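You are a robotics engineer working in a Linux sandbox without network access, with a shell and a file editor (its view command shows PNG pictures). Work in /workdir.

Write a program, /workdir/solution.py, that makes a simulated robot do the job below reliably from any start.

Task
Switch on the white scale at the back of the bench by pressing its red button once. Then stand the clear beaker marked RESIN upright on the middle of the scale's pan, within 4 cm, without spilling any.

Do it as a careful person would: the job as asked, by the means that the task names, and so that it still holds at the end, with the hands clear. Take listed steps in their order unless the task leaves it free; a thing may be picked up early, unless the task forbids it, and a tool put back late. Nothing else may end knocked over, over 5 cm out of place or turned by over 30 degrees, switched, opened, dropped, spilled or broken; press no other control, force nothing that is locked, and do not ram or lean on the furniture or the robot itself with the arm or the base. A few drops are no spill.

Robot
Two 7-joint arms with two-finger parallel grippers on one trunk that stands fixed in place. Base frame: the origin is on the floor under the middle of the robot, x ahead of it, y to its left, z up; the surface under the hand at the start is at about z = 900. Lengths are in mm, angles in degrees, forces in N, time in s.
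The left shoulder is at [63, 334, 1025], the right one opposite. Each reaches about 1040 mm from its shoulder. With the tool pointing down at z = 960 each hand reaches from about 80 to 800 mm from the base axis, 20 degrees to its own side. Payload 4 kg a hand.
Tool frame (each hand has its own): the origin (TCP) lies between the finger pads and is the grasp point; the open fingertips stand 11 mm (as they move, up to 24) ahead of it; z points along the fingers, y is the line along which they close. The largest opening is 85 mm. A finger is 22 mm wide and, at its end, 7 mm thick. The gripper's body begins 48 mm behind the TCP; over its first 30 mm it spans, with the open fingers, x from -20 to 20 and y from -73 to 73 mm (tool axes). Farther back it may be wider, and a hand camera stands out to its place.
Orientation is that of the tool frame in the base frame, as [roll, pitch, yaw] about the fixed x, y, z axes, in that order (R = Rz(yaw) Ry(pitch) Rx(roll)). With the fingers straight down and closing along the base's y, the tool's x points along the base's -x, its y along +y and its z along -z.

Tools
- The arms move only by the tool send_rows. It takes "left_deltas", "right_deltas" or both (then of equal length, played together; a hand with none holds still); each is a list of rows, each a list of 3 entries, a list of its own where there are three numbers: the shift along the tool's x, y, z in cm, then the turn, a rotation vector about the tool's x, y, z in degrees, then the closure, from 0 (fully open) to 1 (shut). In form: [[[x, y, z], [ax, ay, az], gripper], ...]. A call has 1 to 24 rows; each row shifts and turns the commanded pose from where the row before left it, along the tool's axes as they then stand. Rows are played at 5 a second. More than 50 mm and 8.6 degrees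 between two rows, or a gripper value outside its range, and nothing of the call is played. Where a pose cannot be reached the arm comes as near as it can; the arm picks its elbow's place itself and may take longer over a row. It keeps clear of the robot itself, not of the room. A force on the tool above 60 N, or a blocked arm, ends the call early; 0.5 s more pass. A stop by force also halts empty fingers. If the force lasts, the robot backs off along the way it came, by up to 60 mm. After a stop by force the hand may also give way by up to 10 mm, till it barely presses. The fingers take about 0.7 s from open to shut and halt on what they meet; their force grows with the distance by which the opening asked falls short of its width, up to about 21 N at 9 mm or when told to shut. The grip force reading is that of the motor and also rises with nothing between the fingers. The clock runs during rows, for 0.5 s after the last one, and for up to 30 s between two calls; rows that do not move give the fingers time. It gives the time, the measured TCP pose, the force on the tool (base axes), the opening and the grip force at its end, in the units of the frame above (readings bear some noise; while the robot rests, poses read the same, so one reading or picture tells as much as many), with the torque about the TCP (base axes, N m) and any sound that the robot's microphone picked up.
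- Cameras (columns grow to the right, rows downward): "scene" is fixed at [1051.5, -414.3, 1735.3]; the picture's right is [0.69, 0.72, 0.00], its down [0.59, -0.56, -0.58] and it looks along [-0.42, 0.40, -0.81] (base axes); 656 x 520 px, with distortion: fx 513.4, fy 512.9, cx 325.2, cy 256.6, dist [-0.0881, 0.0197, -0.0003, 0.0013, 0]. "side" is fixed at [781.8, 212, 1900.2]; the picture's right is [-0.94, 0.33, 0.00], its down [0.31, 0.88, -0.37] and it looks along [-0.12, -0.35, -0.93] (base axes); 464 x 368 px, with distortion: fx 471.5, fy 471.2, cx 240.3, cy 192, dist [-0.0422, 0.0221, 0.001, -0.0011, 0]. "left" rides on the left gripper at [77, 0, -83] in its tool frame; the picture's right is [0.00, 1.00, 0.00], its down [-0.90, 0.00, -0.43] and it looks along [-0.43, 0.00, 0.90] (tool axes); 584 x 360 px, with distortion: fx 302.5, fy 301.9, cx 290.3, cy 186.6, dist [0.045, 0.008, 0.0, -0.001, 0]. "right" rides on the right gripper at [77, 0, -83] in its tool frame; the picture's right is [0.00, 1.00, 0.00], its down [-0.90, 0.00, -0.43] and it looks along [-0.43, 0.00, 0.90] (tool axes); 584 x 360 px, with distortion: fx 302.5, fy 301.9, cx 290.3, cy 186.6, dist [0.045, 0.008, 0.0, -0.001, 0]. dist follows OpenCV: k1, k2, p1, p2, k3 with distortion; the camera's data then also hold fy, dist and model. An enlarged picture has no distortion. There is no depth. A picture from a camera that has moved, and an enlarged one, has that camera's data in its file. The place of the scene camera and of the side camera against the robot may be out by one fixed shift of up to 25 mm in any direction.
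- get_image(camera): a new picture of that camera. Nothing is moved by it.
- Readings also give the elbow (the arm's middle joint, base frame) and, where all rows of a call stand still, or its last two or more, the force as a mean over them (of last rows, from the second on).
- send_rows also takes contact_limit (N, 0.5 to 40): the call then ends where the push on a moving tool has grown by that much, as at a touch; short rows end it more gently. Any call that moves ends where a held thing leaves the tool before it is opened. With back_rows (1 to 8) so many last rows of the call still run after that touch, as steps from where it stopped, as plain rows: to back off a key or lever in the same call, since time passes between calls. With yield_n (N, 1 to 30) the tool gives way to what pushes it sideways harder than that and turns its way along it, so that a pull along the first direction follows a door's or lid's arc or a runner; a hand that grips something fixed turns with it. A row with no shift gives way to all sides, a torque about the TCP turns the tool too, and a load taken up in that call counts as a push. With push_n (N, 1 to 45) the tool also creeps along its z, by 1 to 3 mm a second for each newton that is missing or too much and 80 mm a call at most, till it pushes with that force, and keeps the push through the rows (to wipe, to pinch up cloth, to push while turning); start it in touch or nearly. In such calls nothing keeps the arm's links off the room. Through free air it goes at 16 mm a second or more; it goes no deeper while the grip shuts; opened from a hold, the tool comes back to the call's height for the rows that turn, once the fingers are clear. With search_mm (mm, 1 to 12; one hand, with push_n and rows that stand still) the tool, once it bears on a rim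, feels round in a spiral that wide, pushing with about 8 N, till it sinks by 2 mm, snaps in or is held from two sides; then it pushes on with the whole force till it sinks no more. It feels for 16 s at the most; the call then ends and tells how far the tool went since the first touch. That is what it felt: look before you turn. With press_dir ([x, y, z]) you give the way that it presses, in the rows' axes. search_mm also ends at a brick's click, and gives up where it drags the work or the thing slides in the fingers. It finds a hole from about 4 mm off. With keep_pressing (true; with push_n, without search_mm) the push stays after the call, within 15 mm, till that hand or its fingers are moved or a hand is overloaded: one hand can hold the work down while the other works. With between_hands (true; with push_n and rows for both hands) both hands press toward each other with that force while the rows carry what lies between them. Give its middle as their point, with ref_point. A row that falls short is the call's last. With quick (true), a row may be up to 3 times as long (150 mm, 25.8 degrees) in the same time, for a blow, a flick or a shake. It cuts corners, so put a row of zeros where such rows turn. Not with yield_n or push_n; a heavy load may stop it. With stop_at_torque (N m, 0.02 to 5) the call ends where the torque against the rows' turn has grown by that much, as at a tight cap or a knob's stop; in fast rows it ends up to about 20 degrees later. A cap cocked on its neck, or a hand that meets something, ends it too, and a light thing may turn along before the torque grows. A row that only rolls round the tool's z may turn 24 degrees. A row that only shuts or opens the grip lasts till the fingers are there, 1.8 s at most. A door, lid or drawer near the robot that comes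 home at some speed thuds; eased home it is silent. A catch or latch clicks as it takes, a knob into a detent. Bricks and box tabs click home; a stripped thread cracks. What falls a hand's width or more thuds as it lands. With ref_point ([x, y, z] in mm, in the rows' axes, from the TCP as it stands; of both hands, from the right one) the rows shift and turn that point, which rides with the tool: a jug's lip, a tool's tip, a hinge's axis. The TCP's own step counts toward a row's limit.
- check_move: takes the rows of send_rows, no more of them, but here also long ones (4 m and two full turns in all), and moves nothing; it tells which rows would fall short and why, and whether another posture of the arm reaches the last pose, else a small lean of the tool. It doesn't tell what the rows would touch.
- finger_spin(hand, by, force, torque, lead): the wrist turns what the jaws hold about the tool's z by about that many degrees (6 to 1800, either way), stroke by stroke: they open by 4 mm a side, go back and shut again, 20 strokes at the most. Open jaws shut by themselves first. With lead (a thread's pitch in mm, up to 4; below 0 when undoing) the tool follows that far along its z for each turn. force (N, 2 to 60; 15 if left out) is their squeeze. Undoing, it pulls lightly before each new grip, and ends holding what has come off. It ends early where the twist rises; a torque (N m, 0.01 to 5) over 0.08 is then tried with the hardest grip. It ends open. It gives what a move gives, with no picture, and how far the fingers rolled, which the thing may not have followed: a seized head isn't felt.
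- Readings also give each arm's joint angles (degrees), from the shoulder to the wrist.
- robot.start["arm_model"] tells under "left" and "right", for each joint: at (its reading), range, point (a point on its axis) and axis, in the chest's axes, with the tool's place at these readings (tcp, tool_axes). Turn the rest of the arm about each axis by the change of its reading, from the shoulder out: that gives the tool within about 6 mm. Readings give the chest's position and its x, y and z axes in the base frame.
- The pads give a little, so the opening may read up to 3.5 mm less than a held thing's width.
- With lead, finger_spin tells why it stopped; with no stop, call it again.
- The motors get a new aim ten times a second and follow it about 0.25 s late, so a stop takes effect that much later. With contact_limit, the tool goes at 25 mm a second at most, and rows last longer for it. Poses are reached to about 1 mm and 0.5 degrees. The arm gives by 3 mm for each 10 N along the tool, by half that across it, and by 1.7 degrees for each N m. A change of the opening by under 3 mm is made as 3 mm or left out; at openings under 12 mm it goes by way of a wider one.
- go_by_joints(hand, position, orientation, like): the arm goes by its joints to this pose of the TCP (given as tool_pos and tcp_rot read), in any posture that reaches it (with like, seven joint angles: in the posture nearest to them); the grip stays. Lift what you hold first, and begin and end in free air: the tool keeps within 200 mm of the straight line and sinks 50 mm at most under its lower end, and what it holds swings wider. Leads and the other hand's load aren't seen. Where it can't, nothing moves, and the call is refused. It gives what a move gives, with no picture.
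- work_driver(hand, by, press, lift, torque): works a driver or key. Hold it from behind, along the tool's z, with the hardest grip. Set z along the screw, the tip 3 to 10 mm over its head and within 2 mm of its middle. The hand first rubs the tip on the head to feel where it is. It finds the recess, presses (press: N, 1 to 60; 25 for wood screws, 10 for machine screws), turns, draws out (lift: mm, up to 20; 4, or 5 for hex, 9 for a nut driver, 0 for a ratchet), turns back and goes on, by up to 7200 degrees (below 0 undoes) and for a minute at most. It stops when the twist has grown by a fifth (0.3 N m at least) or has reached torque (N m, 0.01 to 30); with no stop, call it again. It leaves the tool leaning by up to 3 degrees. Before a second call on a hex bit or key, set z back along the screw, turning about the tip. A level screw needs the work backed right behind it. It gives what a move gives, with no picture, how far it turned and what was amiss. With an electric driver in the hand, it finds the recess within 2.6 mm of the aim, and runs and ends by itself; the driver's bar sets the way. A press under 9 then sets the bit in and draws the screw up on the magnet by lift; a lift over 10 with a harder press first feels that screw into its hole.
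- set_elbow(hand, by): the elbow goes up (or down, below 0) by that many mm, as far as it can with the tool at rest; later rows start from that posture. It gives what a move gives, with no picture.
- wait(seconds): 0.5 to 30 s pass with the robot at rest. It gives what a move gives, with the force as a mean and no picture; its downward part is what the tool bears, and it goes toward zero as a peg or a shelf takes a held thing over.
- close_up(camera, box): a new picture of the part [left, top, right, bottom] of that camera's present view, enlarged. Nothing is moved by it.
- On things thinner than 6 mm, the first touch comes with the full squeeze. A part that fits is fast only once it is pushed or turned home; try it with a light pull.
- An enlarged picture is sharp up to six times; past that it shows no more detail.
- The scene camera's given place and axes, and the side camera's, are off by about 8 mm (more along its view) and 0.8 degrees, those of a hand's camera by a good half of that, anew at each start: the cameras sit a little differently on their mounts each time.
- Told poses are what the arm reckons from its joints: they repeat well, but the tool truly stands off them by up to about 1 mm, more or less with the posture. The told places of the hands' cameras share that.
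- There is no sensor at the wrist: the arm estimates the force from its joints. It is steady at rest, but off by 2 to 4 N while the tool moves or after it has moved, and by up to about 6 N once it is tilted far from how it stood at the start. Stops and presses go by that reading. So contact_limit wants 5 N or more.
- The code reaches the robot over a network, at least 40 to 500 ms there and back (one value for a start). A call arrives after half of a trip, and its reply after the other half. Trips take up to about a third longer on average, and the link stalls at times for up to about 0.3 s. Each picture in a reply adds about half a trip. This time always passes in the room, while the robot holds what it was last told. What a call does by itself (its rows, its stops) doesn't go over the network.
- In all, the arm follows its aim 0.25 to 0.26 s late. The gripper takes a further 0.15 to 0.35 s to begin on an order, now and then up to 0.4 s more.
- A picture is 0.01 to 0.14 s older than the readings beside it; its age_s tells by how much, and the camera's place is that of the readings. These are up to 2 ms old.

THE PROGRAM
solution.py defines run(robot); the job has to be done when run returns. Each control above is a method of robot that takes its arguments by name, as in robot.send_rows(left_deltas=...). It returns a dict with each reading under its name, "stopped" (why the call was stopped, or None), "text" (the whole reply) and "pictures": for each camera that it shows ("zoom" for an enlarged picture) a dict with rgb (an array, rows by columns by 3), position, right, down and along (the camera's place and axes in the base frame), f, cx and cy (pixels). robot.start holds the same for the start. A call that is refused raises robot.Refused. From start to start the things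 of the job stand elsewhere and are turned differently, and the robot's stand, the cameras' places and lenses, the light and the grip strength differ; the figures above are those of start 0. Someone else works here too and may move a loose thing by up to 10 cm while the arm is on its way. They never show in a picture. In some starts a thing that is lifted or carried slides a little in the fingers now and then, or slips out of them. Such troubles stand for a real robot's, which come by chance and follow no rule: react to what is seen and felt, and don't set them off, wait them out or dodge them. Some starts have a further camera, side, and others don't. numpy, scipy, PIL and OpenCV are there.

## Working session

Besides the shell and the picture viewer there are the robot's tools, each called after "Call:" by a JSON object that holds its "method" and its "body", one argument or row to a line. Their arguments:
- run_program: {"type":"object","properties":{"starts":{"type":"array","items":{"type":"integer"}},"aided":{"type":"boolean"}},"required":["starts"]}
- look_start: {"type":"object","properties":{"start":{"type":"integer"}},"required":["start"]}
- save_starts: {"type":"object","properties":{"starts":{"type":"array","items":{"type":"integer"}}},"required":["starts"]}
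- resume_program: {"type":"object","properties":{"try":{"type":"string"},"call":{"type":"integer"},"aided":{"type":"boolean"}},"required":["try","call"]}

Start 0 reads:
time_s: 0.0
left_tool_pos: [354.6, 125.6, 1158.4]
left_tcp_rot: [180.0, 0.0, -180.0]
left_force: [0.0, 0.0, 0.0]
left_torque: [0.0, 0.0, 0.0]
left_opening: 85.3
left_grip_force: 0.1
left_joint angles: [35.2, 6.1, 0.8, 79.4, -0.1, 94.5, 145.5]
left_elbow: [99.9, 308.1, 1442.8]
right_tool_pos: [345.4, -148.7, 1219.1]
right_tcp_rot: [-180.0, 0.0, -180.0]
right_force: [0.0, 0.0, 0.0]
right_torque: [0.0, 0.0, 0.0]
right_opening: 85.3
right_grip_force: 0.1
right_joint angles: [31.3, 4.9, -1.0, 69.5, 0.1, 105.6, 147.7]
right_elbow: [93.0, -315.9, 1443.9]
chest position: [-0.0, -0.0, 1024.9]
chest axes: [[1.0, 0.0, 0.0], [0.0, 1.0, 0.0], [0.0, 0.0, 1.0]]
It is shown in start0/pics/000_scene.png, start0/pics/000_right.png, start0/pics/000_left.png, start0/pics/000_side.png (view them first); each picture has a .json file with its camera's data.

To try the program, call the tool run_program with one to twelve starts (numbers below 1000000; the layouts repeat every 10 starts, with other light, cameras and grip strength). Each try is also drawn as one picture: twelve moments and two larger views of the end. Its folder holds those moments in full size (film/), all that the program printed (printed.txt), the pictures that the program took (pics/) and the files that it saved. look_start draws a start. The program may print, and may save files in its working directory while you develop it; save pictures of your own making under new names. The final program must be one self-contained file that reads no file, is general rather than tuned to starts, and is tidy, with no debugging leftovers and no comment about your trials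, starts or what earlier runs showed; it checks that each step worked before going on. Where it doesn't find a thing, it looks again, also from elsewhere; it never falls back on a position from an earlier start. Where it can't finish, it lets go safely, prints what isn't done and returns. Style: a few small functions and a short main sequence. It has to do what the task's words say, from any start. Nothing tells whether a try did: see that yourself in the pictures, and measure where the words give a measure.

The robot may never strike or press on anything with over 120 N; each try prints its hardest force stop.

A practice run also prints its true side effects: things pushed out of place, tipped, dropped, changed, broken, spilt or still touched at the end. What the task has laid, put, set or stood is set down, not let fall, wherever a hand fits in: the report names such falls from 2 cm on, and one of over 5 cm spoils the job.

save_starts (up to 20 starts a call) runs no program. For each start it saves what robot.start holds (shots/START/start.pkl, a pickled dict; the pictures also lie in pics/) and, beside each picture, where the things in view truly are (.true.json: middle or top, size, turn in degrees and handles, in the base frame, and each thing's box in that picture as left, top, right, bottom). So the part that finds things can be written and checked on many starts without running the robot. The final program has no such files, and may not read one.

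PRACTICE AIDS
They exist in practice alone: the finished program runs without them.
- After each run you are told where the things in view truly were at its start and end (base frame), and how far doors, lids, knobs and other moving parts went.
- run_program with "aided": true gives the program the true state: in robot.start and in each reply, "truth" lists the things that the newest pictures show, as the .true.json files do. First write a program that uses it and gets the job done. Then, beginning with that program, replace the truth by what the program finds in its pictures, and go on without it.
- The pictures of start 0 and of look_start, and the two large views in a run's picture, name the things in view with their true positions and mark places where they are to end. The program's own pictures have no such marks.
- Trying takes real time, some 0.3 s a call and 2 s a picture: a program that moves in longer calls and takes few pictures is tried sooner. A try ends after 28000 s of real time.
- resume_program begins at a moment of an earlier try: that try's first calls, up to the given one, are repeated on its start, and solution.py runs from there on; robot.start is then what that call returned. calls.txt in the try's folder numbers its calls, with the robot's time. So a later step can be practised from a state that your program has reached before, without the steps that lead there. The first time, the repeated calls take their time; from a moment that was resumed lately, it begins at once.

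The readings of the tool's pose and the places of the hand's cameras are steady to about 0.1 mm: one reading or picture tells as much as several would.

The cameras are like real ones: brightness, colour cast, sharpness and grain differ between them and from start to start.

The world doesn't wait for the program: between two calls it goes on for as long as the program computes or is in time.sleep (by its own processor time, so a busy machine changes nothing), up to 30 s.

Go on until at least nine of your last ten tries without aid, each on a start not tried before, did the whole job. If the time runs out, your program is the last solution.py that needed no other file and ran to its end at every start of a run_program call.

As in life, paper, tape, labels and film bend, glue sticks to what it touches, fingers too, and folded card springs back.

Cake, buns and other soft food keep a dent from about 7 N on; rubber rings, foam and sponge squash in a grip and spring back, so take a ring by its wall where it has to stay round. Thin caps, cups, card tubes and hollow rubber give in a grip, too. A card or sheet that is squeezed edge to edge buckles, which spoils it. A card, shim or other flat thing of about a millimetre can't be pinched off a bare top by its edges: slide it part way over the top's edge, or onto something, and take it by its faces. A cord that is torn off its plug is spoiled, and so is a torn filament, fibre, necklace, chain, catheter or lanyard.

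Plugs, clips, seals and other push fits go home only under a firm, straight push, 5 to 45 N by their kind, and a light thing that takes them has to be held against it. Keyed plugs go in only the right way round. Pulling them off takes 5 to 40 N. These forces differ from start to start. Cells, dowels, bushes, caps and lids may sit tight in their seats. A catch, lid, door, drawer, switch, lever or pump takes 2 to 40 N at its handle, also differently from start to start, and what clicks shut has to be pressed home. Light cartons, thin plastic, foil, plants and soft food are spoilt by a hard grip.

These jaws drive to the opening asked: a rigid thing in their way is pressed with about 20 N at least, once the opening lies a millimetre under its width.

```bash
cd /workdir; ls -laR . | head -50; cat start0/pics/*.json; nproc; python3 -V; python3 -c "import cv2, scipy, numpy; print(cv2.__version__, scipy.__version__, numpy.__version__)"
```

```text
.:
total 16
drwxr-xr-x  4 agent agent 4096 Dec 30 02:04 .
drwxr-xr-x 22 root  root  4096 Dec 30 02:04 ..
drwxr-xr-x  2 agent agent 4096 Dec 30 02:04 pics
drwxr-xr-x  3 agent agent 4096 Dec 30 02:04 start0

./pics:
total 8
drwxr-xr-x 2 agent agent 4096 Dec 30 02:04 .
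drwxr-xr-x 4 agent agent 4096 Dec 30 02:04 ..

./start0:
total 12
drwxr-xr-x 3 agent agent 4096 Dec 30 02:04 .
drwxr-xr-x 4 agent agent 4096 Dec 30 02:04 ..
drwxr-xr-x 2 agent agent 4096 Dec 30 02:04 pics

./start0/pics:
total 1192
drwxr-xr-x 2 agent agent   4096 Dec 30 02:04 .
drwxr-xr-x 3 agent agent   4096 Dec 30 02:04 ..
-rw-r--r-- 1 agent agent    263 Jan  1  1970 000_left.json
-rw-r--r-- 1 agent agent 235756 Jan  1  1970 000_left.png
-rw-r--r-- 1 agent agent    268 Jan  1  1970 000_right.json
-rw-r--r-- 1 agent agent 232923 Jan  1  1970 000_right.png
-rw-r--r-- 1 agent agent    274 Jan  1  1970 000_scene.json
-rw-r--r-- 1 agent agent 467098 Jan  1  1970 000_scene.png
-rw-r--r-- 1 agent agent    273 Jan  1  1970 000_side.json
-rw-r--r-- 1 agent agent 250069 Jan  1  1970 000_side.png
{"position": [278.1, 125.3, 1242.2], "right": [0.0007, 1.0, 0.0], "down": [0.9022, -0.0007, 0.4312], "along": [0.4312, -0.0004, -0.9022], "f": 302.5, "cx": 290.3, "cy": 186.6, "fy": 301.9, "dist": [0.045, 0.008, 0.0, -0.001, 0], "model": "radial", "age_s": 0.027}{"position": [268.8, -150.0, 1301.2], "right": [0.0016, 1.0, -0.0009], "down": [0.9024, -0.0011, 0.4308], "along": [0.4308, -0.0015, -0.9025], "f": 302.5, "cx": 290.3, "cy": 186.6, "fy": 301.9, "dist": [0.045, 0.008, 0.0, -0.001, 0], "model": "radial", "age_s": 0.044}{"position": [1051.5, -414.3, 1735.3], "right": [0.6918, 0.7221, 0.0], "down": [0.5867, -0.5621, -0.583], "along": [-0.421, 0.4033, -0.8125], "f": 513.4, "cx": 325.2, "cy": 256.6, "fy": 512.9, "dist": [-0.0881, 0.0197, -0.0003, 0.0013, 0], "model": "radial", "age_s": 0.066}{"position": [781.8, 212.0, 1900.2], "right": [-0.9436, 0.331, 0.0], "down": [0.3081, 0.8782, -0.3658], "along": [-0.1211, -0.3451, -0.9307], "f": 471.5, "cx": 240.3, "cy": 192.0, "fy": 471.2, "dist":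 [-0.0422, 0.0221, 0.001, -0.0011, 0], "model": "radial", "age_s": 0.089}2
Python 3.13.15
4.12.0 1.16.1 2.3.5
```

View /workdir/start0/pics/000_scene.png

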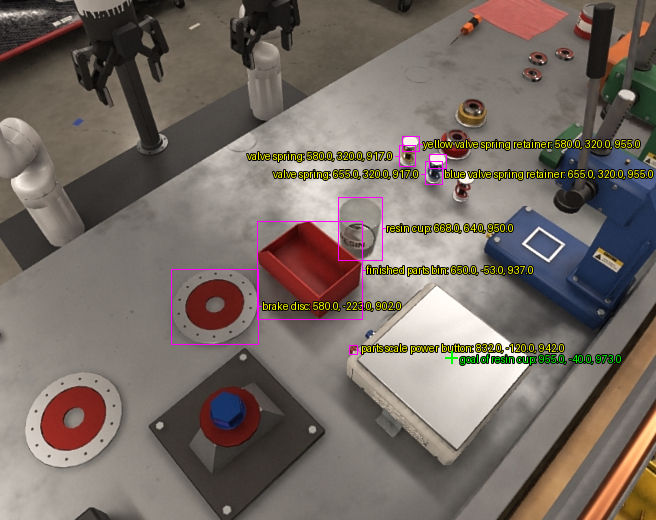

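View /workdir/start0/pics/000_right.png

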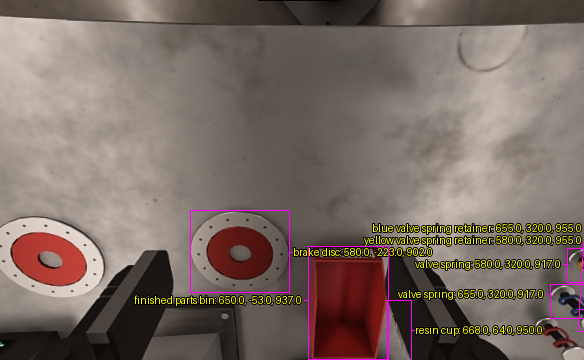

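View /workdir/start0/pics/000_left.png

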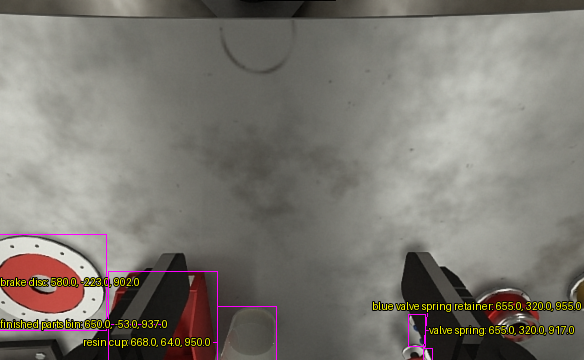

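View /workdir/start0/pics/000_side.png

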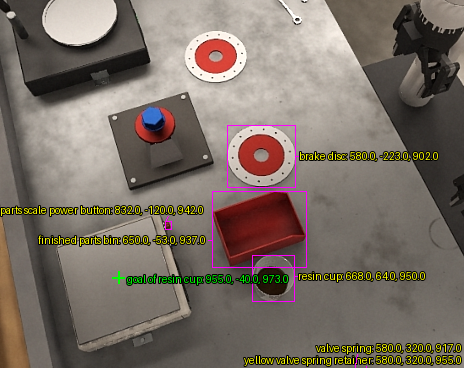

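Call:
{"method": "save_starts", "body": {
  "starts": [0,1,2,3,4,5,6,7,8,9,10,11,12,13,14,15,16,17,18,19]
}}

```text
shots/0: start.pkl, pics/000_scene.true.json, pics/000_right.true.json, pics/000_left.true.json, pics/000_side.true.json
shots/1: start.pkl, pics/000_scene.true.json, pics/000_right.true.json, pics/000_left.true.json, pics/000_side.true.json
shots/2: start.pkl, pics/000_scene.true.json, pics/000_right.true.json, pics/000_left.true.json, pics/000_side.true.json
shots/3: start.pkl, pics/000_scene.true.json, pics/000_right.true.json, pics/000_left.true.json, pics/000_side.true.json
shots/4: start.pkl, pics/000_scene.true.json, pics/000_right.true.json, pics/000_left.true.json, pics/000_side.true.json
shots/5: start.pkl, pics/000_scene.true.json, pics/000_right.true.json, pics/000_left.true.json, pics/000_side.true.json
shots/6: start.pkl, pics/000_scene.true.json, pics/000_right.true.json, pics/000_left.true.json, pics/000_side.true.json
shots/7: start.pkl, pics/000_scene.true.json, pics/000_right.true.json, pics/000_left.true.json, pics/000_side.true.json
shots/8: start.pkl, pics/000_scene.true.json, pics/000_right.true.json, pics/000_left.true.json, pics/000_side.true.json
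shots/9: start.pkl, pics/000_scene.true.json, pics/000_right.true.json, pics/000_left.true.json, pics/000_side.true.json
shots/10: start.pkl, pics/000_scene.true.json, pics/000_right.true.json, pics/000_left.true.json, pics/000_side.true.json
shots/11: start.pkl, pics/000_scene.true.json, pics/000_right.true.json, pics/000_left.true.json, pics/000_side.true.json
shots/12: start.pkl, pics/000_scene.true.json, pics/000_right.true.json, pics/000_left.true.json, pics/000_side.true.json
shots/13: start.pkl, pics/000_scene.true.json, pics/000_right.true.json, pics/000_left.true.json, pics/000_side.true.json
shots/14: start.pkl, pics/000_scene.true.json, pics/000_right.true.json, pics/000_left.true.json, pics/000_side.true.json
shots/15: start.pkl, pics/000_scene.true.json, pics/000_right.true.json, pics/000_left.true.json, pics/000_side.true.json
shots/16: start.pkl, pics/000_scene.true.json, pics/000_right.true.json, pics/000_left.true.json, pics/000_side.true.json
shots/17: start.pkl, pics/000_scene.true.json, pics/000_right.true.json, pics/000_left.true.json, pics/000_side.true.json
shots/18: start.pkl, pics/000_scene.true.json, pics/000_right.true.json, pics/000_left.true.json, pics/000_side.true.json
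shots/19: start.pkl, pics/000_scene.true.json, pics/000_right.true.json, pics/000_left.true.json, pics/000_side.true.json
```

```bash
cd /workdir; ls -R shots/0; cat shots/0/pics/000_scene.true.json; python3 -c "
import pickle
d=pickle.load(open('shots/0/start.pkl','rb'))
for k,v in d.items():
    if k=='pictures':
        for c,p in v.items(): print(c,{a:(b if a!='rgb' else b.shape) for a,b in p.items()})
    else: print(k,repr(v))
"
```

```text
shots/0:
pics
start.pkl

shots/0/pics:
000_left.json
000_left.png
000_left.true.json
000_right.json
000_right.png
000_right.true.json
000_scene.json
000_scene.png
000_scene.true.json
000_side.json
000_side.png
000_side.true.json
{"time_s": 0.0, "things": [{"name": "parts scale power button", "centre": [832.0, -120.0, 942.0], "handles": [[827.0, -120.0, 942.0]], "moves": "slides", "axis": [1.0, 0.0, 0.0], "now": -0.0, "shut_open": [0.0, 4.0], "box": [349, 345, 357, 354]}, {"name": "resin cup", "centre": [668.0, 64.0, 950.0], "size": [80.0, 78.0, 100.0], "yaw": 17.0, "tilt": 0, "foot_top_z": [900.0, 1000.0], "box": [338, 197, 382, 260]}, {"name": "parts scale pan", "top": [955.0, -40.0, 973.0], "size": [190.0, 190.0], "yaw": -90.0}, {"name": "yellow valve spring retainer", "centre": [580.0, 320.0, 955.0], "moves": "slides", "axis": [0.0, 0.0, -1.0], "now": -0.0, "shut_open": [0.0, 16.0], "box": [402, 136, 419, 151]}, {"name": "valve spring", "centre": [580.0, 320.0, 917.0], "size": [36.0, 36.0, 35.0], "yaw": 90.0, "tilt": 0, "foot_top_z": [900.0, 935.0], "box": [399, 145, 415, 166]}, {"name": "brake disc", "centre": [580.0, -223.0, 902.0], "size": [160.0, 160.0, 5.0], "yaw": -90.0, "tilt": 0, "foot_top_z": [900.0, 905.0], "box": [171, 269, 258, 344]}, {"name": "blue valve spring retainer", "centre": [655.0, 320.0, 955.0], "moves":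 "slides", "axis": [0.0, 0.0, -1.0], "now": -0.0, "shut_open": [0.0, 16.0], "box": [429, 154, 446, 168]}, {"name": "finished parts bin", "centre": [650.0, -53.0, 937.0], "size": [105.0, 170.0, 75.0], "yaw": -90.0, "tilt": 0, "foot_top_z": [900.0, 975.0], "box": [257, 221, 362, 319]}, {"name": "valve spring", "centre": [655.0, 320.0, 917.0], "size": [36.0, 36.0, 35.0], "yaw": 90.0, "tilt": 0, "foot_top_z": [900.0, 935.0], "box": [425, 161, 442, 184]}]}stopped None
text 'time_s: 0.0\nleft_tool_pos: [354.6, 125.6, 1158.4]\nleft_tcp_rot: [180.0, 0.0, -180.0]\nleft_force: [0.0, 0.0, 0.0]\nleft_torque: [0.0, 0.0, 0.0]\nleft_opening: 85.3\nleft_grip_force: 0.1\nleft_joint angles: [35.2, 6.1, 0.8, 79.4, -0.1, 94.5, 145.5]\nleft_elbow: [99.9, 308.1, 1442.8]\nright_tool_pos: [345.4, -148.7, 1219.1]\nright_tcp_rot: [-180.0, 0.0, -180.0]\nright_force: [0.0, 0.0, 0.0]\nright_torque: [0.0, 0.0, 0.0]\nright_opening: 85.3\nright_grip_force: 0.1\nright_joint angles: [31.3, 4.9, -1.0, 69.5, 0.1, 105.6, 147.7]\nright_elbow: [93.0, -315.9, 1443.9]\nchest position: [-0.0, -0.0, 1024.9]\nchest axes: [[1.0, 0.0, 0.0], [0.0, 1.0, 0.0], [0.0, 0.0, 1.0]]'
time_s 0.0
left_tool_pos [354.6, 125.6, 1158.4]
left_tcp_rot [180.0, 0.0, -180.0]
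left_force [0.0, 0.0, 0.0]
left_torque [0.0, 0.0, 0.0]
left_opening 85.3
left_grip_force 0.1
left_joint angles [35.2, 6.1, 0.8, 79.4, -0.1, 94.5, 145.5]
left_elbow [99.9, 308.1, 1442.8]
right_tool_pos [345.4, -148.7, 1219.1]
right_tcp_rot [-180.0, 0.0, -180.0]
right_force [0.0, 0.0, 0.0]
right_torque [0.0, 0.0, 0.0]
right_opening 85.3
right_grip_force 0.1
right_joint angles [31.3, 4.9, -1.0, 69.5, 0.1, 105.6, 147.7]
right_elbow [93.0, -315.9, 1443.9]
chest position [-0.0, -0.0, 1024.9]
chest axes [[1.0, 0.0, 0.0], [0.0, 1.0, 0.0], [0.0, 0.0, 1.0]]
scene {'position': array([1051.5, -414.3, 1735.3]), 'right': array([0.6918, 0.7221, 0.    ]), 'down': array([ 0.5867, -0.5621, -0.583 ]), 'along': array([-0.421 ,  0.4033, -0.8125]), 'f': 513.4, 'cx': 325.2, 'cy': 256.6, 'fy': 512.9, 'dist': array([-0.0881,  0.0197, -0.0003,  0.0013,  0.    ]), 'model': 'radial', 'age_s': 0.066, 'rgb': (520, 656, 3)}
right {'position': array([ 268.8, -150. , 1301.2]), 'right': array([ 1.6e-03,  1.0e+00, -9.0e-04]), 'down': array([ 0.9024, -0.0011,  0.4308]), 'along': array([ 0.4308, -0.0015, -0.9025]), 'f': 302.5, 'cx': 290.3, 'cy': 186.6, 'fy': 301.9, 'dist': array([ 0.045,  0.008,  0.   , -0.001,  0.   ]), 'model': 'radial', 'age_s': 0.044, 'rgb': (360, 584, 3)}
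left {'position': array([ 278.1,  125.3, 1242.2]), 'right': array([7.e-04, 1.e+00, 0.e+00]), 'down': array([ 9.022e-01, -7.000e-04,  4.312e-01]), 'along': array([ 4.312e-01, -4.000e-04, -9.022e-01]), 'f': 302.5, 'cx': 290.3, 'cy': 186.6, 'fy': 301.9, 'dist': array([ 0.045,  0.008,  0.   , -0.001,  0.   ]), 'model': 'radial', 'age_s': 0.027, 'rgb': (360, 584, 3)}
side {'position': array([ 781.8,  212. , 1900.2]), 'right': array([-0.9436,  0.331 ,  0.    ]), 'down': array([ 0.3081,  0.8782, -0.3658]), 'along': array([-0.1211, -0.3451, -0.9307]), 'f': 471.5, 'cx': 240.3, 'cy': 192.0, 'fy': 471.2, 'dist': array([-0.0422,  0.0221,  0.001 , -0.0011,  0.    ]), 'model': 'radial', 'age_s': 0.089, 'rgb': (368, 464, 3)}
arm_model {'left': {'at': [35.2, 6.14, 0.75, 79.39, -0.06, 94.48, 145.54], 'range': [[-175.0, 175.0], [-126.0, 126.0], [-175.0, 175.0], [2.0, 145.0], [-175.0, 175.0], [-117.0, 117.0], [-175.0, 175.0]], 'point': [[60.0, 330.0, -128.4], [63.1, 334.4, 0.0], [85.2, 326.6, 209.2], [99.9, 308.4, 418.3], [267.7, 185.6, 434.6], [354.6, 125.7, 442.9], [354.6, 125.6, 275.4]], 'axis': [[0.0, 0.0, -1.0], [0.5764, 0.8172, 0.0], [0.0874, -0.0616, 0.9943], [0.5657, 0.8246, 0.0014], [0.822, -0.564, 0.078], [0.5658, 0.8246, 0.0003], [0.0002, 0.0003, -1.0]], 'slides': [False, False, False, False, False, False, False], 'tcp': [354.6, 125.6, 133.4], 'tool_axes': [[-1.0, -0.0002, -0.0002], [-0.0002, 1.0, 0.0003], [0.0002, 0.0003, -1.0]]}, 'right': {'at': [31.28, 4.87, -1.05, 69.53, 0.12, 105.62, 147.67], 'range': [[-175.0, 175.0], [-126.0, 126.0], [-175.0, 175.0], [2.0, 145.0], [-175.0, 175.0], [-117.0, 117.0], [-175.0, 175.0]], 'point': [[60.0, -330.0, -128.4], [62.8, -334.6, 0.0], [81.4, -330.8, 209.6], [93.2, -316.1, 419.3], [259.5, -203.4, 475.3], [345.6, -148.8, 503.8], [345.5, -148.7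, 336.3]], 'axis': [[0.0, 0.0, 1.0], [-0.5193, 0.8546, 0.0], [-0.0726, -0.0441, -0.9964], [-0.5348, 0.845, 0.0016], [-0.8141, -0.5148, -0.2689], [-0.5343, 0.8453, -0.0004], [0.0001, 0.0005, 1.0]], 'slides': [False, False, False, False, False, False, False], 'tcp': [345.5, -148.8, 194.3], 'tool_axes': [[-1.0, 0.0005, 0.0001], [0.0005, 1.0, -0.0005], [-0.0001, -0.0005, -1.0]]}}
```

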